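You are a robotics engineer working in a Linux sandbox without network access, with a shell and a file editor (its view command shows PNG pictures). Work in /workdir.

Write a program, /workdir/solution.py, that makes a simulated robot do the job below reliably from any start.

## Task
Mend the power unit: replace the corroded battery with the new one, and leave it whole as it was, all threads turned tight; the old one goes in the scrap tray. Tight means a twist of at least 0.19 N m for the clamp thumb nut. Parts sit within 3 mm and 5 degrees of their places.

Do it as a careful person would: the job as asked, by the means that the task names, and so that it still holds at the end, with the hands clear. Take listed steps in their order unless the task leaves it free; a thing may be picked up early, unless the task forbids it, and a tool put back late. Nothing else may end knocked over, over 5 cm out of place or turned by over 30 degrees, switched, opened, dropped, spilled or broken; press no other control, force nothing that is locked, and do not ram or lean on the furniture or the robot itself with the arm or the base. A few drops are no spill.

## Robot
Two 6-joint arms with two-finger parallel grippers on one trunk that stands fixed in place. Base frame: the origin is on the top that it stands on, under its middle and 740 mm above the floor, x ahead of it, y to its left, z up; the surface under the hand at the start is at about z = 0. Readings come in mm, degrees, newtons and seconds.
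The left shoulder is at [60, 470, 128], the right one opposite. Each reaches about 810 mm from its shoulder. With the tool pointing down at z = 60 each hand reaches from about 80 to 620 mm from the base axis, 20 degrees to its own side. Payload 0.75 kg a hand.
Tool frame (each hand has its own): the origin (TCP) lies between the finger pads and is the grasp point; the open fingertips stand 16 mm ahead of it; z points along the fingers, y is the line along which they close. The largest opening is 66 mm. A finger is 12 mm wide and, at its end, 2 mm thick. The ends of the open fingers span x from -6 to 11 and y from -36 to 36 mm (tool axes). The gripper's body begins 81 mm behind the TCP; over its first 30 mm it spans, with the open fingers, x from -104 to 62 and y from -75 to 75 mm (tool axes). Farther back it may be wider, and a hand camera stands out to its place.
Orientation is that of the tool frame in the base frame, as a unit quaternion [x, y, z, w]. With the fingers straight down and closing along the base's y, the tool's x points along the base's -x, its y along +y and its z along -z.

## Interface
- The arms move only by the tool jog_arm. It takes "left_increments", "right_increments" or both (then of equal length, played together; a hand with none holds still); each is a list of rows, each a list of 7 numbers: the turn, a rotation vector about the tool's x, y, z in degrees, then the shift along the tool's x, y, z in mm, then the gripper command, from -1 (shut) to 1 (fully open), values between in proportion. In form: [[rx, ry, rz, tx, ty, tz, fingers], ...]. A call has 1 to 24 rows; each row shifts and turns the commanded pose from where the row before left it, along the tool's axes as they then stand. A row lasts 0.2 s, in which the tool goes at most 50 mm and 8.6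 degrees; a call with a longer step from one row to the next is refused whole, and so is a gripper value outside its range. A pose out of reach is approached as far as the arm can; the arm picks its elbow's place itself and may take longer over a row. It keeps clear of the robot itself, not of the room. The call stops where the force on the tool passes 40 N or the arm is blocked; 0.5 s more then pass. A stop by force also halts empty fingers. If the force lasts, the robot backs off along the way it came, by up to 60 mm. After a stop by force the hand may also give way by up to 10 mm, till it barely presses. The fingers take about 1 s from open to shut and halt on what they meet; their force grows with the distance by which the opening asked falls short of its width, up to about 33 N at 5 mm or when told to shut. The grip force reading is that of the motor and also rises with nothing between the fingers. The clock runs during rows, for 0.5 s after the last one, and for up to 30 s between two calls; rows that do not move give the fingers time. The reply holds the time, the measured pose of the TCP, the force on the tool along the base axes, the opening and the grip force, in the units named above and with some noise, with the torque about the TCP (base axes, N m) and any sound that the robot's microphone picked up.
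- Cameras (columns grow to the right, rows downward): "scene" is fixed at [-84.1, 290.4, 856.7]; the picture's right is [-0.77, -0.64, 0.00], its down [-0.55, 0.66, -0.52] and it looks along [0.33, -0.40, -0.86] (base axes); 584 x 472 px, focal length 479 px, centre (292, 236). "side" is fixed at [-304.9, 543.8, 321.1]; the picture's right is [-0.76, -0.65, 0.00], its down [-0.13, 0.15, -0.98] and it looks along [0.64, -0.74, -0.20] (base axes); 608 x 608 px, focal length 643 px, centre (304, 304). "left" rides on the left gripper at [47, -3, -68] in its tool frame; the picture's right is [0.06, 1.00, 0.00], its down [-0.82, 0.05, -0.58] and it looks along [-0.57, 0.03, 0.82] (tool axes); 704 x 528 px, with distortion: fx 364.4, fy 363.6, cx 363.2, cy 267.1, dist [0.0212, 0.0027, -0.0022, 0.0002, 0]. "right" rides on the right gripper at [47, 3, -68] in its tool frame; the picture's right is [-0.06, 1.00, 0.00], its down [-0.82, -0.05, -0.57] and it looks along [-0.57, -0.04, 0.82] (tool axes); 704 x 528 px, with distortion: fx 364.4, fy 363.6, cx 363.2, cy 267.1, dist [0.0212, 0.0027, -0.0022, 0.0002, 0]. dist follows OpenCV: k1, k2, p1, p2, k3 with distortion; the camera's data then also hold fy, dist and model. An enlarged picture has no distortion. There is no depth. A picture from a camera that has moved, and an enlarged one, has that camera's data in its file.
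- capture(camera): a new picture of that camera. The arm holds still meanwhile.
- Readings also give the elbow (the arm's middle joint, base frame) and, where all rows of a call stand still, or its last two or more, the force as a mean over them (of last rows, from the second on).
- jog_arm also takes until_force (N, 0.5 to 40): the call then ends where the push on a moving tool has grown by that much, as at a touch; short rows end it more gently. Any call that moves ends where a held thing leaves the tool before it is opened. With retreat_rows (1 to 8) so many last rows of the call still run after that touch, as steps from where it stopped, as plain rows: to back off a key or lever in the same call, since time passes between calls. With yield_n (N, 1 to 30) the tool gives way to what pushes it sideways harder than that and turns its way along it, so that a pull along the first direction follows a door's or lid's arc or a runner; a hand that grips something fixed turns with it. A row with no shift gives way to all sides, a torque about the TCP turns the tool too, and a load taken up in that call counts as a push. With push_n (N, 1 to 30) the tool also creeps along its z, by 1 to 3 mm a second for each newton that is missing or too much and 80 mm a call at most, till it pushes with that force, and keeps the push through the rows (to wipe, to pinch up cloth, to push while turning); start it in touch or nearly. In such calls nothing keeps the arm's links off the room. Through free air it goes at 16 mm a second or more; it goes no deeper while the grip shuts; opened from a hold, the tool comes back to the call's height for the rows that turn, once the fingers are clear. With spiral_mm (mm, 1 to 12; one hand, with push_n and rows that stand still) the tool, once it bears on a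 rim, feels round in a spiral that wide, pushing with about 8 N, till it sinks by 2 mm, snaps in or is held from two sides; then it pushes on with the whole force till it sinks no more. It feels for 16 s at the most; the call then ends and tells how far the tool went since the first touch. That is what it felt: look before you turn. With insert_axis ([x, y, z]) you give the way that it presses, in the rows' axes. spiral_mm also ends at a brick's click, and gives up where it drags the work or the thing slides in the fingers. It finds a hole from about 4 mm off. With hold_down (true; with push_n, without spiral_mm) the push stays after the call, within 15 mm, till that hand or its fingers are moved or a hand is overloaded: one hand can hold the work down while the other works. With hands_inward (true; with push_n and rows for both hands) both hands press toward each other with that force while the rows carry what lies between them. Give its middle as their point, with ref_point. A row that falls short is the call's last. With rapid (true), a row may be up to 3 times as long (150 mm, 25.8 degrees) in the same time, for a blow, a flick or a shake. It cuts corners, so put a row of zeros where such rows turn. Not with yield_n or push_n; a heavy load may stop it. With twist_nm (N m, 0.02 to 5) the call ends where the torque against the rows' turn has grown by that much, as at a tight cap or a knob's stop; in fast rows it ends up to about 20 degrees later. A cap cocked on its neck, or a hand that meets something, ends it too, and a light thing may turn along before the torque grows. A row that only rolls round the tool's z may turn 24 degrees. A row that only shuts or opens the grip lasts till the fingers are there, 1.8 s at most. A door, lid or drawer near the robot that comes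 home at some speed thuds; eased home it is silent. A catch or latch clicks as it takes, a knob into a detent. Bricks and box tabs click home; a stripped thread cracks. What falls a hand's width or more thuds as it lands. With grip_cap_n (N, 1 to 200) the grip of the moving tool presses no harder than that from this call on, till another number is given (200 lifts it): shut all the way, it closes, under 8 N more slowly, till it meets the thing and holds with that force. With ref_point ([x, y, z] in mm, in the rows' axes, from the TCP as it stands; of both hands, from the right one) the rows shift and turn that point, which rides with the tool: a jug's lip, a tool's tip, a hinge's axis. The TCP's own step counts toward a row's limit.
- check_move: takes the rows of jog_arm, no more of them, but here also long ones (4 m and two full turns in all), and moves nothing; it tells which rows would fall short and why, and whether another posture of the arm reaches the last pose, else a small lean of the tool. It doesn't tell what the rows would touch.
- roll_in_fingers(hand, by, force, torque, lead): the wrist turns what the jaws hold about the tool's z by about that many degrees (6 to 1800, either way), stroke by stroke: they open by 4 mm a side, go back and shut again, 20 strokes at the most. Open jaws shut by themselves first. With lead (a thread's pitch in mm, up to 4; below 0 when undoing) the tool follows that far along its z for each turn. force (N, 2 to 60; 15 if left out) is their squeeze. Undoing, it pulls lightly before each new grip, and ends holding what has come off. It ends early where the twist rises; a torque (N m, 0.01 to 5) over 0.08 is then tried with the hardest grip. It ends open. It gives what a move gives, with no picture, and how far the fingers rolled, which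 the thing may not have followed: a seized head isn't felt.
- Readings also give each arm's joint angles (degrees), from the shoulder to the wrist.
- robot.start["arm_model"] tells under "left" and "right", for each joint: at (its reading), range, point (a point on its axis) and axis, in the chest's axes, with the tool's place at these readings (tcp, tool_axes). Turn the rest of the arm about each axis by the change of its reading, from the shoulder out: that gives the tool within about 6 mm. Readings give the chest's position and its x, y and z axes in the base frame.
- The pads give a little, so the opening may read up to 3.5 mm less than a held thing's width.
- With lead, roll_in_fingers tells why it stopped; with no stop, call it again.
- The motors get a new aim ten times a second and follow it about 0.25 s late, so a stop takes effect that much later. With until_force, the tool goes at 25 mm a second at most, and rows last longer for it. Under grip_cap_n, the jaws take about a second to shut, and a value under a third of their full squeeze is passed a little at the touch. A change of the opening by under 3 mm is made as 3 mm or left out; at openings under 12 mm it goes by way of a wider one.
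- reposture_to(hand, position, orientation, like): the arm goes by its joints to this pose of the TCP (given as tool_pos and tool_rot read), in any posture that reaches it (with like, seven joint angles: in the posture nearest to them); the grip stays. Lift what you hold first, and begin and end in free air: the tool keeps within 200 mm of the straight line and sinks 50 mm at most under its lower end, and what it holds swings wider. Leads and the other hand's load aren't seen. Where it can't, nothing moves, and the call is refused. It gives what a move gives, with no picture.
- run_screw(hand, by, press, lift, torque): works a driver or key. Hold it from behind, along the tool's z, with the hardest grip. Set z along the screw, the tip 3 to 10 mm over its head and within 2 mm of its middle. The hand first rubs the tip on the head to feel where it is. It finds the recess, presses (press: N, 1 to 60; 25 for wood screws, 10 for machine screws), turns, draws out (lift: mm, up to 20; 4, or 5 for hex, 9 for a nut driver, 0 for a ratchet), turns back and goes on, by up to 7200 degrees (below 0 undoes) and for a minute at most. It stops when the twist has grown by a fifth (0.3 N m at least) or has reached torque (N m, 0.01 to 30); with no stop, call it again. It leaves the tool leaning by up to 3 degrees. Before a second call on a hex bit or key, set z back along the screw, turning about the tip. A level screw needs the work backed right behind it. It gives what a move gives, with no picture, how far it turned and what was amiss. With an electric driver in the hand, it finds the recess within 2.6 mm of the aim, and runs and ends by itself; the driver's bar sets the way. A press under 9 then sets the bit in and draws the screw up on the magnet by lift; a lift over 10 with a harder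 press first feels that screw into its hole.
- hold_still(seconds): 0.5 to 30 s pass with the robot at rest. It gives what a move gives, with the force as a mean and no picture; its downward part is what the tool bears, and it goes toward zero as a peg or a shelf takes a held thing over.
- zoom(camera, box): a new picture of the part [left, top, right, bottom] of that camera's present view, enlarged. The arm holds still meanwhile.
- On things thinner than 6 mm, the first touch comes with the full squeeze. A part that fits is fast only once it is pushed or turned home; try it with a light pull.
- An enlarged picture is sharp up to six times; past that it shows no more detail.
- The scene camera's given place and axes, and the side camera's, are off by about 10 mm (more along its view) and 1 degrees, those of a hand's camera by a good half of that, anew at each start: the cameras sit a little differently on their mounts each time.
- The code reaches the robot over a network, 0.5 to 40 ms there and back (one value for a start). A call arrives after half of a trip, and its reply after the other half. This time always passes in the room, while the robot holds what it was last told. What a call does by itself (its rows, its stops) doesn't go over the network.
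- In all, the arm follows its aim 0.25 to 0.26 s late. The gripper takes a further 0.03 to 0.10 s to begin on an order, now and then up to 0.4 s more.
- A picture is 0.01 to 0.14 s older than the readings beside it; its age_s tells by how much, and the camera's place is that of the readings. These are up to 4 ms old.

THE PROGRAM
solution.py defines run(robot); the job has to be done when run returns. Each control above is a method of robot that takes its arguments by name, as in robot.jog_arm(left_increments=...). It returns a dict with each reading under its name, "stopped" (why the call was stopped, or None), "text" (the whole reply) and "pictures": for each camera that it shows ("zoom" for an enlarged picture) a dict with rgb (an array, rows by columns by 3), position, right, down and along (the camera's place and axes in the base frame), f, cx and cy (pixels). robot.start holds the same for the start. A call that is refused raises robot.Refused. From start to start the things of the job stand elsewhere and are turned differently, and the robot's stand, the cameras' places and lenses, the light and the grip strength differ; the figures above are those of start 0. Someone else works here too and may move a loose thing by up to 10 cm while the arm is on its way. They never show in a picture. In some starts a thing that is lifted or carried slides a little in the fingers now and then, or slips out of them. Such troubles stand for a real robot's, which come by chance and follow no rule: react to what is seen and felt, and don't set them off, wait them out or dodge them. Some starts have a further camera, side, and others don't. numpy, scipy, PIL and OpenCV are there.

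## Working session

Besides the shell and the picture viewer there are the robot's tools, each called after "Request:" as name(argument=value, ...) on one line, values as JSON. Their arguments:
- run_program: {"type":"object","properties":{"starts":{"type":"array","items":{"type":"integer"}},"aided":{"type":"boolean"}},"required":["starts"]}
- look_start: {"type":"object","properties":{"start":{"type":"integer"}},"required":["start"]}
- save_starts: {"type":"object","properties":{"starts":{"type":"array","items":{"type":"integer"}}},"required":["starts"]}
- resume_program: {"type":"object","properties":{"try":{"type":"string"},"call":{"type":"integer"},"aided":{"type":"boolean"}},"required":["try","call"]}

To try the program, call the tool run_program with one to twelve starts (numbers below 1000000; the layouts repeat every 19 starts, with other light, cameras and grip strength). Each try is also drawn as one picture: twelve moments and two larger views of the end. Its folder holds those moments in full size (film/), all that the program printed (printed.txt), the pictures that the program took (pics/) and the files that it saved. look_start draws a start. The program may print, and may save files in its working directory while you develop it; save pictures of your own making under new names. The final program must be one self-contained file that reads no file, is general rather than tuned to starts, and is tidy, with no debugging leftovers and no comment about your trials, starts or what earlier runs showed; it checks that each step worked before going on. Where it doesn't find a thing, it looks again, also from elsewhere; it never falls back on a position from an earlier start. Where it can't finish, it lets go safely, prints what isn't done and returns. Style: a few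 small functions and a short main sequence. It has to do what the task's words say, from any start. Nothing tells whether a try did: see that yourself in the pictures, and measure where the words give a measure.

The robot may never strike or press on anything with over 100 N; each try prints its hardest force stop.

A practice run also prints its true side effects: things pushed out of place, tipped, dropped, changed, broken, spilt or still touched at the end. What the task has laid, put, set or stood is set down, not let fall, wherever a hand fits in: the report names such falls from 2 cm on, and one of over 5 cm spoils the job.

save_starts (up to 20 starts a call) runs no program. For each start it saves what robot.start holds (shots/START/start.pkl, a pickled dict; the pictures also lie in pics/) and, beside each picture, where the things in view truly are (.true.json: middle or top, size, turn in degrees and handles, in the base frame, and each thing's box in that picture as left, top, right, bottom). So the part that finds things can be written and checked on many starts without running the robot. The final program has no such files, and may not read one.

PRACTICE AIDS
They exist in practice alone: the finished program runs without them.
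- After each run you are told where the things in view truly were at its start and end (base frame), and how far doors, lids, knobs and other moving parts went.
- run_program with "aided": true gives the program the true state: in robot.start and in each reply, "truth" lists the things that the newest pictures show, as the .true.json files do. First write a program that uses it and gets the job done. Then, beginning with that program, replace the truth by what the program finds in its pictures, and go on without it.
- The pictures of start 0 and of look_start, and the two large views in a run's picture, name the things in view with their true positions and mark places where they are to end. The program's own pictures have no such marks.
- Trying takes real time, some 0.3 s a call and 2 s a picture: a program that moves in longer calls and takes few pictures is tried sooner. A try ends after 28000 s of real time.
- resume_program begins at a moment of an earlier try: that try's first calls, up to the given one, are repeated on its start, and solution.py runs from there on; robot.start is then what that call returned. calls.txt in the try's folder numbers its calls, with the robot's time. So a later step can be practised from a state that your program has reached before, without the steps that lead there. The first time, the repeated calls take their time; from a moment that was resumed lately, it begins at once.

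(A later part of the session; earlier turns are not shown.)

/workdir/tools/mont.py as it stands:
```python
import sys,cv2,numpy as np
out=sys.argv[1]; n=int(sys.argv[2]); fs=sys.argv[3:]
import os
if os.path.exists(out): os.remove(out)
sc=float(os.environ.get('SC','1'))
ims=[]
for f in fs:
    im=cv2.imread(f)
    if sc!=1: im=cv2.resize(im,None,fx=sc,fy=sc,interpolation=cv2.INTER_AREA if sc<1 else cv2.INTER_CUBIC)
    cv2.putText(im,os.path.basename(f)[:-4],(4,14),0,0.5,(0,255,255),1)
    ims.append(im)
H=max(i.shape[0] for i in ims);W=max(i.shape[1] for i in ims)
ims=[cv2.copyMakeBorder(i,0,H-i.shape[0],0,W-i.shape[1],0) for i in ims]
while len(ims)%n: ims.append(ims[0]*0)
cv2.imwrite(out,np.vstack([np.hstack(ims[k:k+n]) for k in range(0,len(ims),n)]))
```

```bash
cd /workdir; cat src/c_job.py
```

```text
# ---------------------------------------------------------------- the work place

# How far off a thing may be, along and about its own axes.
SPOTTED, NEARLY, JUST_SEEN = (9, 9, 20, 4, 4, 4), (5, 5, 3, 1.2, 1.2, 3), (2, 2, 1.5, 0.7, 0.7, 1)
IN_FINGERS, FALLEN = (1, 2.5, 2.5, 3, 1, 1), ((7, 12, 9, 10, 10, 6), (3, 3, 3, 5, 5, 3))


class Bench:
    """The arms, and what is known of the things before them."""

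    def __init__(self, robot):
        self.robot, self.arms = robot, [Arm(robot, "right"), Arm(robot, "left")]
        self.unit, self.tray = Thing("power unit", UNIT, 60), Thing("scrap tray", TRAY, 30)
        self.old = Thing("old battery", battery(GREY, False), 48, 43, (0, 0, 7), 12)
        self.new = Thing("new battery", battery(GREEN, True), 48, 43, (0, 0, 7), 12)
        self.bar = Thing("clamp bar", BAR, 18, 18, (0, 0, 59), 18, [(BAR_ON_EDGE, 10)])
        self.nuts = [Thing("thumb nut", NUT, 20, 24, (0, y, 69), 8) for y in STUDS]
        self.connector = Thing("connector", CONNECTOR, 29, 14, (28.6, 0, 59), 7)
        self.parts = [self.old, self.new, self.bar, *self.nuts, self.connector]
        self.things = [self.unit, self.tray, *self.parts]
        for part in (self.old, self.bar, *self.nuts, self.connector):
            part.carrier, part.place = self.unit, part.seat

    def bodies(self, thing):
        """A thing and the parts on it, in its own frame."""
        return [(thing.solids, pose())] + [(t.solids, t.place) for t in self.things if t.carrier is thing]

    def besides(self, thing):
        """All else that is known to stand on the table."""
        return [(ARM_BASE, pose(arm.shoulder * (1, 1, 0))) for arm in self.arms] + [
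            (t.solids, t.pose) for t in self.things if thing not in (t, t.carrier) and t.place is not None]

    def seat(self, part):
        return self.unit.pose @ part.seat

    def use(self, arm):
        for other in self.arms:
            if other is not arm:
                other.rest()
        return arm

    def nearest(self, T):
        return min(self.arms, key=lambda arm: arm.distance(T))

    def fit(self, pictures, thing, guess, doubt):
        """A thing's pose near a guess, and how well it fits the pictures."""
        if thing.solids is NUT:
            return fit_rings(pictures[0], guess, [], round(3 * max(doubt[:2])))
        with suppress(Trouble):
            return fit_edges(pictures, self.bodies(thing), guess, self.besides(thing), doubt, thing.grip)
        return guess, 0

    def look(self, picture, thing, doubt):
        """Bring a thing's pose up to date from a picture."""
        thing.lost = True
        T, share = self.fit([picture], thing, thing.pose, doubt)
        if thing.solids is NUT and thing.carrier:       # the fingers hide much: only a clear shift counts
            T, share = T if share > 0.25 and norm(gap(thing.pose, T)[:3]) > 2 else thing.pose, 1
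        if share < 0.4:
            raise Trouble(f"the {thing.name} is not where it was thought to be")
        thing.put(T, thing.carrier)
        thing.lost = False

    def glance(self, picture, thing, doubt):
        """As 'look', where the picture may well show too little."""
        with suppress(Trouble):
            self.look(picture, thing, doubt)
        thing.lost = False

    def search(self, picture, thing, middle, span):
        if thing.solids is NUT:
            return max((fit_rings(picture, pose((*middle, z)), self.besides(thing), min(span))
                        for z in (0, 38, 75)), key=lambda result: result[1])
        return spot(picture, self.bodies(thing), self.besides(thing), middle, span)

    def hunches(self, thing):
        """Places to look for a thing: where it was, where a fixed camera sees it, then everywhere."""
        if thing.place is not None:
            yield from thing.pose[:2, 3] + grid((0, -90, 90), [0])
        self.use(None)
        for camera in ("scene", "side"):
            if camera in self.robot.start["pictures"]:
                picture = Picture(self.robot.capture(camera=camera)["pictures"][camera])
                yield self.search(picture, thing, (280, 0), (240, 560))[0][:2, 3]
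        yield from grid((170, 370), (0, -190, 190, -380, 380))

    def view(self, arm, T, farthest):
        """An arm's picture from a pose, or from as near to it as it may go."""
        far = arm.distance(T)
        outward = (T[:3, 3] - arm.shoulder) * (1, 1, 0) / far
        self.use(arm).travel(pose(outward * (np.clip(far, 200, farthest) - far)) @ T)
        return arm.picture()

    def overview(self, arm, point, aside=0):
        bearing = np.degrees(np.arctan2(*(point - arm.shoulder[:2])[::-1])) + aside
        return self.view(arm, down((*point, 285), bearing) @ pose((85, 0, 0)), 430)

    def chances(self, pictures, part, spotted):
        """Poses along the line of sight that a part may have: flat, or raised and aslant."""
        sight = pictures[0].place[:3, 3] - apply(spotted, (0, 0, part.grip / 2))
        yield self.fit(pictures[:1], part, spotted, NEARLY)[0]
        for height in range(0, 80, 5 if part.solids is NUT else 20):
            T = pose(sight * (height - spotted[2, 3]) / sight[2]) @ spotted
            for doubt in () if part.solids is NUT else FALLEN:
                T = self.fit(pictures, part, T, np.r_[1, 1, 1, 1, part.width / 43, 1] * doubt)[0]
            yield T

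    def pin_down(self, pictures, part, spotted):
        """The pose that all pictures agree on; the plus mark tells which way round it is."""
        fits = []
        for shape in part.shapes:
            part.solids, part.width = shape
            for T in self.chances(pictures, part, spotted):
                poses, shares = zip(*(self.fit([picture], part, T, JUST_SEEN) for picture in pictures))
                fits.append((np.mean(shares) - 0.02 * np.std(poses, axis=0).sum(), shape, poses[0]))
        _, (part.solids, part.width), T = max(fits, key=lambda fit: fit[0])
        former = pose() if part.place is None else part.pose
        return max((T, T @ pose(turn=(0, 0, 180))),
                   key=lambda T: redness(pictures, part.solids, T) + 0.05 * T[:3, 1] @ former[:3, 1])

    def find(self, thing):
        """Search the table for a thing; gives the arm that saw it and that arm's picture."""
        for middle in self.hunches(thing):
            arm = self.nearest(pose((*middle, 0)))
            self.use(arm).open(66)
            picture = self.overview(arm, middle)
            T, score = self.search(picture, thing, middle, (140, 140))
            if score < 0.45:
                continue
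            if thing in self.parts:
                pictures = [picture] + [self.overview(arm, T[:2, 3], aside) for aside in (60, -60)]
                T = self.pin_down(pictures, thing, T)
            thing.put(T)
            with suppress(Trouble):
                self.look(picture, thing, NEARLY if arm.views else SPOTTED)
                return arm, picture
        raise Trouble(f"the {thing.name} can't be found")

    def add_view(self, arm, picture):
        """Use a picture of the unit to calibrate the arms."""
        if not arm.views:
            self.unit.put(self.search(picture, self.unit, self.unit.pose[:2, 3], (70, 70))[0])
        with suppress(Trouble):
            self.look(picture, self.unit, NEARLY if len(arm.views) > 1 else SPOTTED)
            arm.views.append((arm.q, inv(picture.place) @ self.unit.pose))
            calibrate(self.arms, self.unit)

    def covered(self, point, thing):
        """Whether a point of the table lies under anything but this thing."""
        feet = [(solids[:1], T) for solids, T in self.besides(thing)]
        return clearance(feet, [(*point[:2], 2)]) < 0

    def on_table(self, part):
        heights = np.sort(part.corners[:, 2])
        return (not part.carrier and heights[0] < 12 and heights[3] < heights[0] + 8
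                and not self.covered(part.pose[:, 3], part))

    def room(self, part, grasp, opening):
        """The fingers' distance from all else at a grasp of a part."""
        fingers, others = [(gripper(opening), part.pose @ raised(grasp, 3))], self.besides(part)
        return min(clearance(fingers, wire(others)), clearance(others, wire(fingers)))

    def free_place(self, thing, arms):
        """The nearest pose on the table that these arms reach, with room for thing and gripper."""
        taken, opening = wire(self.besides(thing)), 66 if thing.on_edge else thing.width + 20
        needs = [(thing.solids, pose())] + [(gripper(opening), grasp) for grasp in grasps(thing)]
        unit, spots = gap(pose(), self.unit.pose), grid(range(60, 400, 10), range(-500, 501, 10), [0])
        reach = np.array([norm(spots[:, :2] - arm.shoulder[:2], axis=1) for arm in arms])
        strain = np.max([*abs(reach - 375) - 175, 145 - norm(spots, axis=1),
                         (spots[:, 0] - unit[0] - 40) / 6], 0).clip(0)
        cost = norm(spots - thing.pose[:3, 3], axis=1) + 50 * strain + 3 * reach.max(0).clip(490)
        for point in spots[strain < 22][np.argsort(cost[strain < 22])]:
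            if norm(taken[:, :2] - point[:2], axis=1).min() > 20 and not self.covered(point, thing):
                for T in (pose(point, (0, 0, unit[5] + yaw)) for yaw in (0, 90, -90)):
                    if clearance(needs, apply(inv(T), taken)) > 11:
                        return T
        raise Trouble(f"there is no room for the {thing.name}")


def grasps(thing):
    return [down((0, 0, thing.grip), yaw) for yaw in (90, -90)]


# ---------------------------------------------------------------- handling the parts

SWING, THREAD = 165, 6                  # the wrist's turn to either side; mm of stud in a nut
STROKE = 2 * SWING / 360                # mm that a nut travels in one swing
SNUG, TIGHT = 0.2, 0.33                 # N m, as the wrist reads them, its friction included


def best_grasp(arm, thing, *poses):
    """The grasp that needs least turn of the wrist while the thing has these poses."""
    return min(grasps(thing), key=lambda grasp: max(abs(arm.joints_for(T @ grasp)[5]) for T in poses))


def roomy_grasp(bench, part, grasp):
    """Shift a grasp along a part, or turn it about a nut, till the fingers have room."""
    length = part.solids[0].corners[:, 1].max()
    changes = [pose(turn=(0, 0, 30 * k)) if part.solids is NUT else pose((0, 0.15 * length * k, 0))
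               for k in (0, 1, -1, 2, -2, 3, -3)]
    choices = [(change @ grasp, part.width + spare) for change in changes for spare in (20, 12)]
    merits = [min(bench.room(part, *choice), 4) - k / 4 for k, choice in enumerate(choices)]
    return choices[0 if part.carrier else np.argmax(merits)]


def watch(bench, arm, part, doubt):
    """Look at a part, or at the unit that holds it; the table tells its height better."""
    bench.look(arm.picture(), part.carrier or part, doubt)
    if bench.on_table(part):
        part.put(upright(part.pose))


def reach_for(bench, arm, part, destination):
    """Bring the open fingers around a part, watching it on the way; gives the grasp."""
    grasp, opening = roomy_grasp(bench, part, best_grasp(arm, part, part.pose, destination))
    _, length, height = part.solids[0].corners.max(0)
    bench.use(arm).open(opening)
    arm.travel(part.pose @ grasp @ pose((length - 25, 0, -70)))
    watch(bench, arm, part, NEARLY)
    arm.move(part.pose @ raised(grasp, 42))
    arm.settle(part.pose @ raised(grasp, height + 28 - part.grip), 1)
    watch(bench, arm, part, JUST_SEEN)
    arm.settle(part.pose @ grasp, 0.6 if part.solids is NUT else 0.8)
    return grasp


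def pick_up(bench, arm, part, destination):
    """Take a part, from the table or out of the unit, and see how it sits in the fingers."""
    grasp = reach_for(bench, arm, part, destination)
    height = 5 if bench.on_table(part) else 22
    if part.solids is NUT and norm(gap(bench.seat(part), part.pose)[:3]) < 14:
        unscrew(bench, arm, part)
    else:
        arm.grip(part)
        arm.hold(part, grasp @ pose(apply(inv(part.pose @ grasp), arm.pose[:3, 3]) * (1, 0, 1)))
    arm.move(raised(arm.pose, height), step=1.5, touching=True)
    arm.rise(10, step=5)
    bench.look(arm.picture(), part, IN_FINGERS)


def face(arm, part, destination):
    """A nut is round: count its turn in the fingers as the one that suits the wrist best."""
    if part.solids is NUT:
        part.place[:3, :3] = best_grasp(arm, part, destination)[:3, :3].T


def lay_flat(arm, part):
    """Push a part that stands on edge between the open fingers over, by its top."""
    arm.settle(down((*arm.pose[:2, 3], 14 + 16), heading(arm.pose)), 0.7)
    arm.move(arm.pose @ pose((0, 22, 0)), step=3)
    part.put(pose(14 * arm.pose[:3, 1]) @ part.pose)
    (part.solids, part.width), part.lost = part.shapes[0], True


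def let_go(arm):
    thing = arm.release()
    arm.ease()
    arm.open(thing.width + 16)
    if thing.on_edge:
        lay_flat(arm, thing)
    arm.rise(35)


def set_down(bench, arm, place):
    part = arm.held
    face(arm, part, place)
    arm.travel(raised(place, 35) @ inv(part.place))
    bench.glance(arm.picture(), part, IN_FINGERS)
    arm.move(raised(place, 6) @ inv(part.place), step=4)
    arm.lower(place @ inv(part.place), 7)
    if part.pose[2, 3] > place[2, 3] + 12:
        raise Trouble(f"something lies under the {part.name}")
    let_go(arm)
    part.put(upright(part.pose, place[2, 3]))


def carry(bench, arm, part, place):
    pick_up(bench, arm, part, place)
    set_down(bench, arm, place)


def regrip(arm, nut, angle):
    """Let go of a nut, turn to this angle, centre the fingers and grip again."""
    arm.open(44)
    arm.twist(angle)
    arm.settle(down(apply(nut.pose, (0, 0, nut.grip + 1)), heading(arm.pose)), 1)
    arm.grip(nut)


def stroke(arm, nut, way):
    """Turn a nut by one swing, up (1) or down (-1) its stud; gives its height over its seat."""
    regrip(arm, nut, way * SWING)
    arm.twist(-way * SWING)
    height = np.clip(gap(nut.seat, nut.place)[2] + way * STROKE, 0, THREAD)
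    nut.place = raised(nut.seat, height)
    return height


def unscrew(bench, arm, nut):
    """Undo a nut; the fingers keep hold of it once it is free."""
    nut.put(nut.pose, bench.unit)
    for _ in range(16):
        if stroke(arm, nut, 1) > THREAD - 1 and arm.gives():
            return arm.hold(nut, down((0, 0, nut.grip), 0))
    raise Trouble("the thumb nut does not come off")


def line_up(bench, arm, part):
    """Hold a part just over its seat."""
    def entry():
        return bench.unit.pose @ raised(part.seat, part.entry) @ inv(part.place)

    face(arm, part, bench.seat(part))
    aside = 40 if part is bench.connector else 0      # from straight above it would hide the unit
    arm.travel(raised(entry(), 25) @ pose((0, -aside, 0)))
    picture = arm.picture()
    bench.look(picture, part, IN_FINGERS)
    bench.look(picture, bench.unit, NEARLY)
    arm.settle(arm.hover(entry(), 6), 1)
    bench.glance(arm.picture(), bench.unit, JUST_SEEN)
    if part.solids is NUT:
        before = part.pose
        arm.twist(-SWING)
        part.place = part.place @ pose(turn=(0, 0, gap(part.pose, before)[5]))
    arm.settle(arm.hover(entry(), 5))


def drive_home(bench, arm, part):
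    """Push or turn a part that has found its way in; whether it took."""
    if part.solids is NUT:
        arm.twist(SWING)
        return not arm.gives()
    if part is bench.connector:
        return "snap" in arm.lower(bench.seat(part) @ inv(part.place), 32) or not arm.gives()
    arm.lower(bench.seat(part) @ inv(part.place), 14)
    return min(part.pose[2, 3], arm.pose[2, 3] - 16) < bench.seat(part)[2, 3] + 2.5


def insert(bench, arm, part):
    for attempt in range(6):
        line_up(bench, arm, part)
        if arm.dip(9) and attempt:
            arm.feel_around()
            arm.dip(1)
        if drive_home(bench, arm, part):
            return
        arm.rise(20, step=5)
    raise Trouble(f"the {part.name} does not go in")


# ---------------------------------------------------------------- the steps

def survey(bench):
    """Find the unit, calibrate both arms on it, then find the tray and the new battery."""
    bench.use(None)
    for arm in bench.arms:
        arm.views = []
        mount_camera(arm)
    bench.add_view(*bench.find(bench.unit))
    for arm in sorted(bench.arms, key=lambda arm: -len(arm.views)):
        for height, yaw in ((210, 0), (150, 90), (140, 0), (150, -90), (160, -170)):
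            T = bench.unit.pose @ down((15, 20, height), np.sign(arm.shoulder[1]) * yaw)
            bench.add_view(arm, bench.view(arm, T, 510))
        if len(arm.views) < 3:
            raise Trouble(f"the {arm.name} arm could not be calibrated")
    bench.unit.lost = False
    bench.find(bench.tray)
    bench.find(bench.new)


def fetch(bench, part):
    """The arm that is to fit a part; the other one first passes it over, if need be."""
    helper, arm = bench.nearest(part.pose), bench.nearest(bench.seat(part))
    if arm.distance(part.pose) > REACH + 5:
        if helper.distance(bench.seat(part)) < REACH - 45:
            return helper
        carry(bench, helper, part, bench.free_place(part, bench.arms))
    return arm


def take_out(bench, part):
    if part.carrier is bench.unit:
        arm = bench.nearest(part.pose)
        carry(bench, arm, part, bench.free_place(part, [arm]))


def scrap(bench, part):
    """Stand a part in the tray."""
    def in_tray():
        return (abs(apply(inv(bench.tray.pose), part.pose[:3, 3])) < (45, 60, 10)).all()

    if not in_tray():
        bench.find(bench.tray)
        carry(bench, bench.nearest(bench.tray.pose), part, raised(bench.tray.pose, 4))
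        bench.look(bench.find(bench.tray)[1], part, NEARLY)
    if not in_tray():
        raise Trouble(f"the {part.name} is not in the tray")


def put_in(bench, part):
    """Fit a part and see that it sits right; a nut is run down to just above the bar."""
    if part.carrier is bench.unit:
        return
    arm = fetch(bench, part)
    pick_up(bench, arm, part, bench.seat(part))
    insert(bench, arm, part)
    if part.solids is NUT:
        arm.release().put(raised(bench.seat(part), THREAD - STROKE), bench.unit)
        while stroke(arm, part, -1) > STROKE:
            pass
        arm.open(44)
        return arm.rise(25)
    let_go(arm)
    picture = arm.picture()
    bench.look(picture, bench.unit, JUST_SEEN)
    bench.look(picture, part, JUST_SEEN)
    if abs(gap(bench.seat(part), part.pose) / (3, 3, 2.5, 2, 4, 2)).max() > 1:
        raise Trouble(f"the {part.name} does not sit right")
    part.put(bench.seat(part), bench.unit)


def tighten(bench, nut, torque):
    """Turn a nut on in small steps, till the wrist feels this torque."""
    arm = bench.nearest(nut.pose)
    reach_for(bench, arm, nut, nut.pose)
    for _ in range(8):
        regrip(arm, nut, -SWING)
        angle, felt = -SWING, 0
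        while angle < SWING - 10 and felt < torque and norm(gap(arm.pose, nut.pose)[:2]) < 2.8:
            angle += np.clip((TIGHT + 0.05 - felt) / 0.033, 3, 12)
            arm.twist(angle)
            felt = arm.torque[2]
        if felt >= torque:
            arm.twist(arm.sense * arm.q[5])
            arm.open(44)
            return arm.rise(25)
    raise Trouble("the thumb nut does not get tight")


def free_hands(bench):
    """Set down what is held, open the fingers and lift them clear."""
    for arm in bench.arms:
        if part := arm.held:
            set_down(bench, arm, bench.free_place(part, [arm]))
            part.lost = True
        arm.open(max(arm.width + 16, 44))
        if arm.pose[2, 3] < OVER_ALL + 25:
            arm.rise(OVER_ALL + 30 - arm.pose[2, 3])


def recover(bench):
    """After a trouble: free the hands, find what was lost and stand it where it is easy to take."""
    free_hands(bench)
    for thing in bench.things:
        if thing.lost:
            bench.find(thing)
    for part in bench.parts[1:]:
        if part.place is not None and not part.carrier and (
                part.on_edge or not bench.on_table(part)
                or bench.room(part, grasps(part)[0], part.width + 20) < 2):
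            arm = bench.nearest(part.pose)
            carry(bench, arm, part, bench.free_place(part, [arm]))


def persist(bench, step, *args):
    """Try a step up to eight times; whether it worked."""
    for attempt in range(8):
        try:
            if attempt:
                recover(bench)
            step(bench, *args)
            return True
        except (Trouble, bench.robot.Refused) as trouble:
            print("Trouble:", trouble)
    return False


def plan(bench):
    right, left = bench.nuts
    return [("look the job over", survey),
            ("get the new battery ready", fetch, bench.new),
            ("pull the connector", take_out, bench.connector),
            ("undo the right nut", take_out, right),
            ("undo the left nut", take_out, left),
            ("lift off the clamp bar", take_out, bench.bar),
            ("put the old battery in the tray", scrap, bench.old),
            ("fit the new battery", put_in, bench.new),
            ("fit the clamp bar", put_in, bench.bar),
            ("run on the left nut", put_in, left),
            ("run on the right nut", put_in, right),
            ("snug the right nut", tighten, right, SNUG),
            ("tighten the left nut", tighten, left, TIGHT),
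            ("tighten the right nut", tighten, right, TIGHT),
            ("check the left nut", tighten, left, TIGHT),
            ("plug in the connector", put_in, bench.connector),
            ("take the hands away", Bench.use, None)]


def run(robot):
    bench = Bench(robot)
    steps = plan(bench)
    while steps and persist(bench, *steps[0][1:]):
        steps.pop(0)
    if steps:
        persist(bench, free_hands)
        print("Not done:", "; ".join(step[0] for step in steps))
```

```bash
cd /workdir; cat src/z_hooks.py; cat src/x8.py; cat tools/mk.sh; cat tools/rep.py; cat /tmp/d6.py; cat tools/drops.py; ls tools; ls runs | tail -30
```

```text
# ================================================================ DEV HOOKS
import pickle, os, time, traceback
np.set_printoptions(precision=1, suppress=True, linewidth=200)
_print = print
def print(*a, **k):
    with open('dbg.txt', 'a') as fh: _print(*a, file=fh, **k)
DEV = dict(n=0, calls=0, truth=[], t=0, last=None)
class Spy:
    def __init__(s, robot): s.r = robot; s.start = robot.start; s.Refused = robot.Refused
    def __getattr__(s, k):
        f = getattr(s.r, k)
        def call(**kw):
            r = f(**kw); DEV['calls'] += 1; DEV['t'] = r.get('time', DEV['t']); DEV['reply'] = r
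            if r.get('truth'): DEV['truth'] = r['truth']
            if k != 'capture':
                with open('log.pkl', 'ab') as fh: pickle.dump((DEV['calls'], k, kw, {a: b for a, b in r.items() if a not in ('pictures', 'text')}), fh)
            extra = [l for l in r['text'].split('\n') if l and not l.startswith(('left', 'right', 'chest', 'time', 'picture', 'truth', 'stops so far'))] if k != 'capture' else []
            if extra: print('    #%d' % DEV['calls'], k, kw.get('by', ''), [e[:230] for e in extra])
            return r
        return call
def truth(name):
    key = {'power unit': 'lock power', 'old battery': 'corroded', 'clamp bar': 'clamp bar'}.get(name, name)
    return ' '.join(f"{np.array(t['centre']).astype(int)}y{t['yaw']:.0f}t{t['tilt']}" for t in DEV['truth'] if key in t['name'] and 'centre' in t)
def overlay(picture, bodies, T, others, name):
    im = picture.image[:, :, ::-1].clip(0, 255).astype(np.uint8).copy()
    try:
        if bodies[0][0] is NUT:
            a = np.arange(24) * np.pi / 12; px = np.vstack([picture.pixels(T, np.c_[r * np.cos(a), r * np.sin(a), 12 + 0 * a]) for r in (3.3, 11.3)]); ok = px[:, 0] > 0
        else:
            P, px, N, st = outline(picture, bodies, T, others, 5); m, f = nearest_edges(picture.image, px, N, st, 2); ok = f & (abs(m) < 1)
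        for p, o in zip(px, ok): cv2.circle(im, tuple(np.round(p * 8).astype(int).tolist()), 8, (0, 255, 0) if o else (0, 0, 255), -1, cv2.LINE_AA, 3)
    except Trouble: pass
    cv2.imwrite(name + '.jpg', im, [1, 88])
def wrap(name, after):
    f = globals()[name]
    def g(*a, **k):
        r = f(*a, **k); after(r, *a, **k); return r
    globals()[name] = g
wrap('fit_edges', lambda r, *a: DEV.update(last=r)); wrap('fit_rings', lambda r, *a: DEV.update(last=r))
wrap('spot', lambda r, p, b, o, m, s: print('   spot', np.array(m), gap(pose(), r[0])[[0, 1, 5]], round(float(r[1]), 2)))
wrap('mount_camera', lambda r, arm: print('   mount', arm.name, round(DEV['last'][1], 2), arm.mount[:3, 3]))
def after_cal(r, arms, unit):
    if sum(len(a.views) for a in arms) > 9 or VERBOSE > 1:
        for a in arms: print('   cal', a.name, a.offset, gap(a.rough_mount, a.mount), 'res', np.array([norm(gap(a.chain(q + a.offset)[0] @ a.mount @ s, unit.pose)[:3]) for q, s in a.views]))
wrap('calibrate', after_cal)
_look = Bench.look
def look(s, picture, thing, doubt):
    DEV['n'] += 1; before = thing.pose; DEV['last'] = None; bodies, others = s.bodies(thing), s.besides(thing)
    try: return _look(s, picture, thing, doubt)
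    finally:
        T, q = DEV['last'] or (before, -1)
        tag = 'L%03d' % DEV['n']; overlay(picture, bodies, T, others, tag)
        pickle.dump(dict(rgb=cv2.imencode('.png', picture.raw)[1], K=(picture.focal, picture.centre, picture.dist), place=picture.place, fingers=picture.fingers[0][1], width=picture.w, name=thing.name, guess=before, T=T, doubt=doubt,
                         things=[(t.name, None if t.place is None else t.pose, t.carrier and t.carrier.name) for t in s.things]), open(tag + '.pkl', 'wb'))
        print(f'  {tag} #{DEV["calls"]} {thing.name[:9]:9s} q{q:.2f} d', gap(pose(), inv(before) @ T), 'at', gap(pose(), T), truth(thing.name))
Bench.look = look
_init = Picture.__init__
def pinit(s, data, *a): _init(s, data, *a); s.raw = data['rgb']
Picture.__init__ = pinit
_picture = Arm.picture
def picture(s):
    p = _picture(s); p.w = s.width; return p
Arm.picture = picture
_settle = Arm.settle
def settle(s, goal, *a):
    n = DEV['calls']; _settle(s, goal, *a); DEV['calls'] - n > 6 and print('   settle', s.name, DEV['calls'] - n, gap(goal, s.pose), s.sag, s.lag)
Arm.settle = settle
_lower = Arm.lower
def lower(s, goal, *a):
    try: return _lower(s, goal, *a)
    finally: print('   lower', gap(goal, s.pose), 'F', DEV['reply'].get(s.name + '_ft_force'))
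Arm.lower = lower
def nuts(): return [(t['yaw'], t['foot_top_z'][0]) for t in DEV['truth'] if 'nut' in t['name']], [(t['foot_top_z'], t['tilt']) for t in DEV['truth'] if 'bar' in t['name']]
_twist = Arm.twist
def twist(s, angle, **k):
    a = s.sense * s.aim[5]; _twist(s, angle, **k)
    if s.width < 28 and (abs(a - angle) > 100 or abs(s.torque[2]) > 0.11): print('    tw #%d %.0f' % (DEV['calls'], angle), s.pose[:3, 3], s.width, s.torque[2], *nuts())
Arm.twist = twist
_gives = Arm.gives
def gives(s):
    r = _gives(s); print('   gives', r, s.force); return r
Arm.gives = gives
_hold = Arm.hold
def hold(s, t, g): _hold(s, t, g); print('   hold', s.name, s.width, g[:3, 3])
Arm.hold = hold
_dip = Arm.dip
def dip(s, d):
    r = _dip(s, d); print('   dip', d, r, s.held and gap(DEV['bench'].seat(s.held), s.held.pose), s.held and truth(s.held.name)); return r
Arm.dip = dip
_put_in = put_in
_tinit = Trouble.__init__
def tinit(s, *a):
    _tinit(s, *a); print('  !! #%d' % DEV['calls'], *a, '<', ' '.join(f.name for f in traceback.extract_stack()[-2:-9:-1]))
Trouble.__init__ = tinit
_let_go = let_go
def let_go(arm):
    t = arm.held; DEV['bench'].seat(t)[2, 3] > 0 and print('   let go', t.name, gap(DEV['bench'].seat(t), t.pose)); _let_go(arm)
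_fp = Bench.free_place
def fp(s, thing, arms):
    t = time.process_time(); T = _fp(s, thing, arms); print('   place', thing.name, gap(s.unit.pose, T)[[0, 1, 5]], round(time.process_time() - t, 1), 's'); return T
Bench.free_place = fp
def save(bench, name):
    ref = lambda c: None if c is None else ('a', bench.arms.index(c)) if c in bench.arms else ('t', bench.things.index(c))
    pickle.dump(dict(arms=[{k: v for k, v in a.__dict__.items() if k not in ('robot', 'held')} for a in bench.arms], held=[ref(a.held) for a in bench.arms],
                     things=[(t.place, ref(t.carrier), {k: v for k, v in t.__dict__.items() if k in ('lost',)}) for t in bench.things], calls=DEV['calls']), open(f'st_{name}.pkl', 'wb'))
def restore(robot, f):
    d = pickle.load(open(f, 'rb')); start = robot.start; robot.start = pickle.load(open('/workdir/shots/0/start.pkl', 'rb')); bench = Bench(robot)
    ref = lambda c: None if c is None else (bench.arms if c[0] == 'a' else bench.things)[c[1]]
    for a, v, h in zip(bench.arms, d['arms'], d['held']): a.__dict__.update(v); a.held = ref(h); a.read(start)
    for t, (p, c, e) in zip(bench.things, d['things']): t.place, t.carrier = p, ref(c); t.__dict__.update(e)
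    DEV['calls'] = d['calls']; return bench
NAMES = 'survey fetch conn nut0 nut1 bar old NEW BAR NUT1 NUT0 T0 T1 T2 T3 CONN rest'.split()
def run(robot):
    robot = Spy(robot); bench = DEV['bench'] = restore(robot, '/workdir/runs/%s/st_%s.pkl' % RESUME) if RESUME else Bench(robot)
    if 'experiment' in globals(): return experiment(bench)
    return go(bench, RESUME and RESUME[1])
def go(bench, first):
    todo = list(zip(NAMES, plan(bench)))
    try:
        for name, step in todo[NAMES.index(first) if first else 0:NAMES.index(LAST) + 1 if LAST else None]:
            print(f'== {name} call {DEV["calls"]} t {DEV["t"]} cpu {time.process_time():.0f}'); save(bench, name)
            if not persist(bench, *step[1:]):
                _print('NOT DONE', name, DEV['calls']); print('NOT DONE', name); save(bench, 'trouble'); persist(bench, free_hands); break
    except Exception: print(traceback.format_exc()); raise
    print('== end call', DEV['calls']); save(bench, 'end')
_pin = Bench.pin_down
def pin(s, pictures, part, T):
    DEV['n'] += 1; t = time.process_time()
    for k, p in enumerate(pictures): snap(s, p, 'D_%03d_%d' % (DEV['n'], k), part.name)
    R = _pin(s, pictures, part, T); print('   pin D_%03d' % DEV['n'], part.name, gap(pose(), T)[:3], '->', gap(pose(), R), 'EDGE' * part.on_edge, truth(part.name), round(time.process_time() - t)); return R
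Bench.pin_down = pin
_roomy = roomy_grasp
def roomy_grasp(bench, part, grasp):
    g, o = _roomy(bench, part, grasp)
    if norm(g - grasp) > 0.1 or o != part.width + 20: print('   roomy', gap(grasp, g), o, round(bench.room(part, grasp, part.width + 20), 1), round(bench.room(part, g, o), 1))
    return g, o
def snap(bench, picture, tag, name):
    pickle.dump(dict(rgb=cv2.imencode('.png', picture.raw)[1], K=(picture.focal, picture.centre, picture.dist), place=picture.place, fingers=picture.fingers[0][1], width=picture.w, name=name, guess=None, T=pose(), doubt=None, truth=DEV['truth'],
                     things=[(t.name, None if t.place is None else t.pose, t.carrier and t.carrier.name) for t in bench.things]), open(tag + '.pkl', 'wb'))
    cv2.imwrite(tag + '.jpg', picture.raw[:, :, ::-1], [1, 88])
DEV['drop'] = None
_play = Arm.play
def play(s, rows, **o):
    if s.held and DEV['drop'] is not None and not o and s.held.pose[2, 3] > DEV['high'] and norm(gap(DEV['bench'].seat(s.held), s.held.pose)[:3]) > 9:
        moving = [i for i, r in enumerate(rows) if any(r[3:])]
        if DEV['drop'] < len(moving):
            k = moving[DEV['drop']]; DEV['drop'] = None
            if k: _play(s, rows[:k])
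            print('   DROP', s.held.name, gap(DEV['bench'].unit.pose, s.held.pose))
            s.opening = s.held.width + 7; _play(s, [[0] * 6] * 2); s.opening = 0
            return _play(s, [[0] * 6] * 4)
        DEV['drop'] -= len(moving)
    return _play(s, rows, **o)
Arm.play = play
def experiment(bench):
    rng = np.random.default_rng(SEED + int(abs(bench.robot.start['left_tool_pos'][0]) * 10)); todo = list(zip(NAMES, plan(bench)))
    try:
        for name, step in todo:
            if name in SKIP: continue
            print(f'== {name} call {DEV["calls"]}'); save(bench, name); DEV['high'] = 10
            DEV['drop'] = int(rng.uniform(0, 26 if name.islower() else 16)) if rng.uniform() < CHANCE.get(name, 0) else None
            if not persist(bench, *step[1:]):
                _print('NOT DONE', name, DEV['calls']); print('NOT DONE', name); save(bench, 'trouble'); break
    except Exception: print(traceback.format_exc()); raise
    print('== end call', DEV['calls'])
SEED = 1; SKIP = (); CHANCE = dict(fetch=.3, conn=.3, nut0=.35, nut1=.35, bar=.5, old=.9, NEW=.3, BAR=.5, NUT1=.3, NUT0=.3, CONN=.3)
#!/bin/bash
# mk.sh 'RESUME' 'LAST' [experiment file]
cd /workdir/src; { cat a_base.py b_arm.py c_job.py; echo; echo "RESUME=${1:-None}; LAST=${2:-None}; VERBOSE=${V:-1}"; cat z_hooks.py; [ -n "$3" ] && cat $3; } > ../solution.py; python3 -m py_compile ../solution.py && echo built
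import sys, glob, re
for d in sorted(sum([glob.glob(f'/workdir/runs/{p}*') for p in sys.argv[1:]], [])):
    step = ''; out = []; dips = {}
    for l in open(d + '/dbg.txt'):
        if l.startswith('=='): step = l.split()[1]
        if l.startswith('  !!') and 'feel_ar' not in l and 'as much as was asked' not in l and 'held from two' not in l: out.append(f'   {step} {l.strip()[3:150]}')
        if l.startswith('NOT DONE') or 'Traceback' in l: out.append('   ' + l.strip())
        if l.startswith('   dip 9'): dips[step] = dips.get(step, '') + l.split()[2][0]
        for w in ('thud', 'crack'):
            if w in l and l.startswith('    #'): out.append(f'   {step} {l.strip()[:120]}')
    print(d.split('/')[-1], ' '.join(f'{k}:{v}' for k, v in dips.items())); print(*out, sep='\n', end='\n' if out else '')
exec(open('/workdir/tools/drops.py').read())
for name,ps,t,tr in sets(sys.argv[1]):
    t0=time.time(); t.solids,t.width=t.shapes[0]
    if not tr: continue
    T,score=B.search(ps[0],t,t.pose[:2,3],(140,140))
    if score>.45:
        G=B.pin_down(ps,t,T); t.put(G)
        G,q=B.fit(ps[:1],t,G,NEARLY); t.put(G)
    else: G,q=T,0
    c=np.vstack([s.corners for s in t.solids]); mid=np.array([0,0,c[:,2].max()/2])
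    x=min(tr,key=lambda x:norm(x[0]-apply(G,mid)))
    print(f'{name:13s} {t.name[:5]} s{score:.2f} q{q:.2f} err',apply(G,mid)-x[0],'yaw',round((heading(G)-90-x[1]+180)%360-180),'tilt',round(np.degrees(np.arccos(G[2,2]))),x[2],'z',x[0][2],'edge' if t.on_edge else '','table' if B.on_table(t) else '', round(time.time()-t0))
    t.solids,t.width=t.shapes[0]
import os, time
exec(open('/workdir/tools/off.py').read())
KEY={'old battery':'corroded','clamp bar':'clamp bar','new battery':'new battery','connector':'connector','thumb nut':'nut'}
def sets(pat):
    for f in sorted(glob.glob(f'/workdir/runs/{pat}/D_*_0.pkl')):
        ps=[]
        for k in range(3):
            L,p,t=load(f[:-5]+f'{k}.pkl'); ps.append(p)
            if k==0: L0=L
        step=f.split('D_')[1][:-6]
        t=(B.nuts[int(step[-1])] if step[0] in 'nN' else B.nuts[0]) if 'nut' in L['name'] else next(x for x in B.things if x.name==L['name'])
        if t.place is None: t.place=pose(next(x for x in L['truth'] if 'new batt' in x['name'])['centre'])
        tr=[x for x in L0['truth']+L['truth'] if KEY[t.name] in x['name']]
        u=next((x for x in L0['truth']+L['truth'] if 'lock power' in x['name']),None)
        off=apply(B.unit.pose,(28,30,39))-u['centre'] if u else np.zeros(3)
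        yield f.split('/')[3][4:]+' '+step, ps, t, [(np.array(x['centre'])+off*(1,1,0),x['yaw'],x['tilt']) for x in tr]
bench.py
drops.py
gv.py
inh.py
lg.py
mk.sh
mont.py
nz.py
nz3.py
off.py
plan.py
rep.py
slide.py
snap.py
spotb.py
tq.py
068_start0
068_start1
068_start10
068_start11
068_start15
068_start2
068_start3
068_start4
068_start5
068_start6
068_start7
068_start8
069_start0
069_start1
069_start10
069_start12
069_start2
069_start3
069_start4
069_start7
070_start0
070_start3
071_start1
071_start10
071_start12
071_start15
071_start16
071_start2
071_start4
071_start7
```

```bash
cd /workdir; cat tools/off.py; grep -h "pin D_" runs/07[01]*/dbg.txt | grep old | cut -c1-150 | head -40; for d in runs/071*; do echo $d $(ls $d | grep -c '^D_.*_0.pkl'); done
```

```text
import sys, pickle, glob, numpy as np
exec(''.join(open(f'/workdir/src/{n}').read() for n in ('a_base.py', 'b_arm.py', 'c_job.py')))
np.set_printoptions(precision=1, suppress=True, linewidth=200)
class R: start = pickle.load(open('/workdir/shots/0/start.pkl', 'rb'))
B = Bench(R)
def load(f):
    L = pickle.load(open(f, 'rb'))
    rgb = cv2.imdecode(L['rgb'], 1); K = L['K']
    p = Picture(dict(rgb=rgb, f=K[0][0], fy=K[0][1], cx=K[1][0] + .5, cy=K[1][1] + .5, dist=K[2]), L['place'], [(gripper(L['width'])[1:], L['fingers'])]); p.raw = rgb
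    thing = None
    for t, (n, T, c) in zip(B.things, L['things']):
        t.carrier, t.place = None, T
        if c == 'power unit': t.put(T, B.unit)
        if n == L['name'] and T is not None and norm(T - L['T']) < 1e-6 or n == L['name'] and 'nut' not in n: thing = t
    L['carrier'] = next((c for n, T, c in L['things'] if n == L['name'] and c in ('left', 'right')), None)
    return L, p, thing
def draw(p, bodies, T, others, s=2):
    im = cv2.resize(p.raw[:, :, ::-1], None, fx=s, fy=s, interpolation=cv2.INTER_CUBIC)
    P, px, N, st = outline(p, bodies, T, others, 7); m, f = nearest_edges(p.image, px, N, st, 2); ok = f & (abs(m) < 1)
    for q, o in zip((px + .5) * s - .5, ok): cv2.circle(im, tuple(np.round(q * 8).astype(int).tolist()), 10, (0, 255, 0) if o else (0, 0, 255), -1, cv2.LINE_AA, 3)
    return im
def ld(f):
    out = []
    with open(f, 'rb') as fh:
        while True:
            try: out.append(pickle.load(fh))
            except EOFError: return out
   pin D_046 old battery [292.9 -77.9   0. ] -> [276.4 -92.8  51.2  -8.    0.7 136.5]  [273 -76  60]y-12t90 2
   pin D_048 old battery [ 286.9 -161.9    0. ] -> [ 301.6 -161.7   -5.    -7.1   -1.4  -91.5]  [273 -76  60]y-12t90 2
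   pin D_050 old battery [287.9 -70.9   0. ] -> [ 289.  -104.2   54.6   -3.4    4.2  -21.2]  [273 -76  60]y-12t90 1
   pin D_054 old battery [296.  -75.8   0. ] -> [ 285.9 -103.5   53.8   -2.2   -4.6  -30.7]  [273 -76  60]y-12t90 2
   pin D_058 old battery [290.5 -78.    0. ] -> [ 286.6 -115.3   52.3  -17.5  -11.2  -29.3]  [273 -76  60]y-12t90 2
   pin D_060 old battery [336.5 -45.    0. ] -> [346.7 -68.9  26.6  -0.2 -20.4  -1.5]  [273 -76  60]y-12t90 2
   pin D_062 old battery [288.5 -62.    0. ] -> [286.8 -65.4  -1.7  -0.    0.1 -29.4]  [273 -76  60]y-12t90 2
   pin D_066 old battery [290.3 -83.8   0. ] -> [293.  -96.1   3.8  -9.7  -9.7 -60.2]  [272 -75  60]y-9t90 2
   pin D_070 old battery [294.5 -76.7   0. ] -> [290.6 -79.4  -0.2  -0.   -0.  -51.2]  [272 -75  60]y-9t90 2
   pin D_074 old battery [297.8 -76.4   0. ] -> [283.6 -68.8   0.2  -0.1   0.1 -52.5]  [272 -75  60]y-9t90 1
   pin D_076 old battery [333.8 -42.4   0. ] -> [334.1 -69.9   9.8  -4.6  -9.9  -3.2]  [272 -75  60]y-9t90 1
   pin D_078 old battery [286.8 -72.4   0. ] -> [279.8 -90.1  42.2   3.3   7.7 -15.8]  [272 -75  60]y-9t90 1
   pin D_082 old battery [281.9 -91.5   0. ] -> [269.8 -92.   47.7   2.5   1.8 -50.8]  [272 -75  60]y-9t90 1
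   pin D_084 old battery [333.9 -44.5   0. ] -> [301.2 -91.9  59.5   1.2  -5.3   0.7]  [272 -75  60]y-9t90 1
   pin D_086 old battery [286.9 -71.5   0. ] -> [284.6 -63.3  -3.6   4.4  -0.1 -20.7]  [272 -75  60]y-9t90 2
   pin D_088 old battery [321. -47.   0.] -> [299.5 -90.4  58.    3.7  -4.2   0.1]  [272 -75  60]y-9t90 1
   pin D_090 old battery [ 313. -137.    0.] -> [ 309.2 -113.8   39.3    2.1  -15.4  -98.4]  [272 -75  60]y-9t90 1
   pin D_092 old battery [ 323. -125.    0.] -> [ 294.2  -67.3    2.5   27.3   10.  -129.8]  [272 -75  60]y-9t90 1
   pin D_094 old battery [318. -53.   0.] -> [285.2 -94.3  50.8 -16.3  -7.  125.9]  [272 -75  60]y-9t90 1
   pin D_096 old battery [ 311. -137.    0.] -> [ 305.4 -124.8   14.6    0.     4.    89.4]  [272 -75  60]y-9t90 1
   pin D_098 old battery [272. -88.   0.] -> [275.8 -83.9  10.    9.9   2.3  -6.4]  [272 -75  60]y-9t90 2
   pin D_039 old battery [ 90.5 -49.1   0. ] -> [ 95.4 -48.4   7.8  -0.6   2.7  -0.5]  [163 -30  35]y-90t0 2
   pin D_041 old battery [ 94.5 -46.1   0. ] -> [ 88.2 -45.9   3.5   4.9  12.9   7.4]  [163 -30  35]y-90t0 2
   pin D_043 old battery [ 89.5 -46.1   0. ] -> [103.6 -41.9   6.6   4.9 -10.    9.7]  [163 -30  35]y-90t0 2
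   pin D_045 old battery [ 93. -47.   0.] -> [ 85.1 -46.7   6.4   2.5  17.   10.1]  [163 -30  35]y-90t0 2
   pin D_047 old battery [ 89. -47.   0.] -> [ 83.5 -46.9   8.    3.   17.8  13.2]  [163 -30  35]y-90t0 2
   pin D_049 old battery [ 89. -46.   0.] -> [ 96.4 -41.5   2.6   7.8  -1.9   8.4]  [163 -30  35]y-90t0 2
   pin D_053 old battery [ 85.6 -41.7   0. ] -> [ 93.4 -46.9   6.6  -2.8  -2.6   1.2]  [163 -30  35]y-90t0 2
   pin D_055 old battery [ 94.6 -41.7   0. ] -> [ 92.6 -46.1   3.4   0.1   1.4   7.7]  [163 -30  35]y-90t0 2
   pin D_057 old battery [ 88.6 -42.7   0. ] -> [ 95.5 -49.4   0.5  -7.4  -0.5  -0.7]  [163 -30  35]y-90t0 2
   pin D_059 old battery [ 84. -45.   0.] -> [ 93.1 -47.1   8.6  -3.6  -4.3   1.1]  [163 -30  35]y-90t0 2
   pin D_061 old battery [ 89. -43.   0.] -> [ 88.8 -40.1  10.1   9.3  12.6   7. ]  [163 -30  35]y-90t0 2
   pin D_063 old battery [ 89. -46.   0.] -> [ 90.2 -45.2   2.8   1.5   5.1   5.3]  [163 -30  35]y-90t0 2
   pin D_065 old battery [ 89. -45.   0.] -> [109.3 -96.2  42.7  -3.2 -11.3 -27.4]  [163 -30  35]y-90t0 2
   pin D_067 old battery [ 170. -327.    0.] -> [ 173.2 -305.5   42.3  -23.5    0.1 -178.4]  [163 -30  35]y-90t0 2
   pin D_069 old battery [450. -67.   0.] -> [455.5 -49.7  25.6   2.3   3.5 -76.9]  [163 -30  35]y-90t0 2
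   pin D_073 old battery [458.4 -71.3   0. ] -> [ 448.3  -81.6   24.5   -8.7    2.8 -163.8]  [163 -30  35]y-90t0 1
   pin D_078 old battery [501.  -43.2   0. ] -> [512.6 -40.7  25.2   6.4 -18.5 -26.7]  [163 -30  35]y-90t0 1
   pin D_080 old battery [495.  -67.2   0. ] -> [ 492.4  -69.1   19.9   -9.8    5.9 -156.3]  [163 -30  35]y-90t0 1
   pin D_084 old battery [507.5 -36.9   0. ] -> [522.4 -24.4  21.3   4.4   9.1 -62.4]  [163 -30  35]y-90t0 1
runs/071_start1 24
runs/071_start10 5
runs/071_start12 26
runs/071_start15 5
runs/071_start16 50
runs/071_start2 16
runs/071_start4 29
runs/071_start7 7
```

```bash
cd /workdir; for s in 1 2 4 12 16; do grep -h "pin D_" runs/071_start$s/dbg.txt | grep old | head -1| cut -c1-150; done; f() { n=$(grep -h "pin D_" runs/071_start$1/dbg.txt | grep old | head -1 | awk '{print $2}'); echo runs/071_start$1/${n}_0.jpg; }; SC=0.6 python3 tools/mont.py /tmp/a.png 3 $(f 1) $(f 2) $(f 4) $(f 12) $(f 16)
```

```text
   pin D_046 old battery [292.9 -77.9   0. ] -> [276.4 -92.8  51.2  -8.    0.7 136.5]  [273 -76  60]y-12t90 2
   pin D_050 old battery [198.8 -78.7   0. ] -> [230.7 -53.5   3.   19.7   1.4 -94. ]  [203 -96  41]y-122t90 2
   pin D_046 old battery [ 359.3 -183.7    0. ] -> [ 354.6 -170.5   33.3   12.     8.8  -94.8]  [263 -30  35]y-90t0 2
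   pin D_039 old battery [ 90.5 -49.1   0. ] -> [ 95.4 -48.4   7.8  -0.6   2.7  -0.5]  [163 -30  35]y-90t0 2
   pin D_040 old battery [ 337.4 -129.8    0. ] -> [ 339.1 -129.4    0.4    0.1    0.   -51.4]  [ 345 -130   28]y-143t0 2
```

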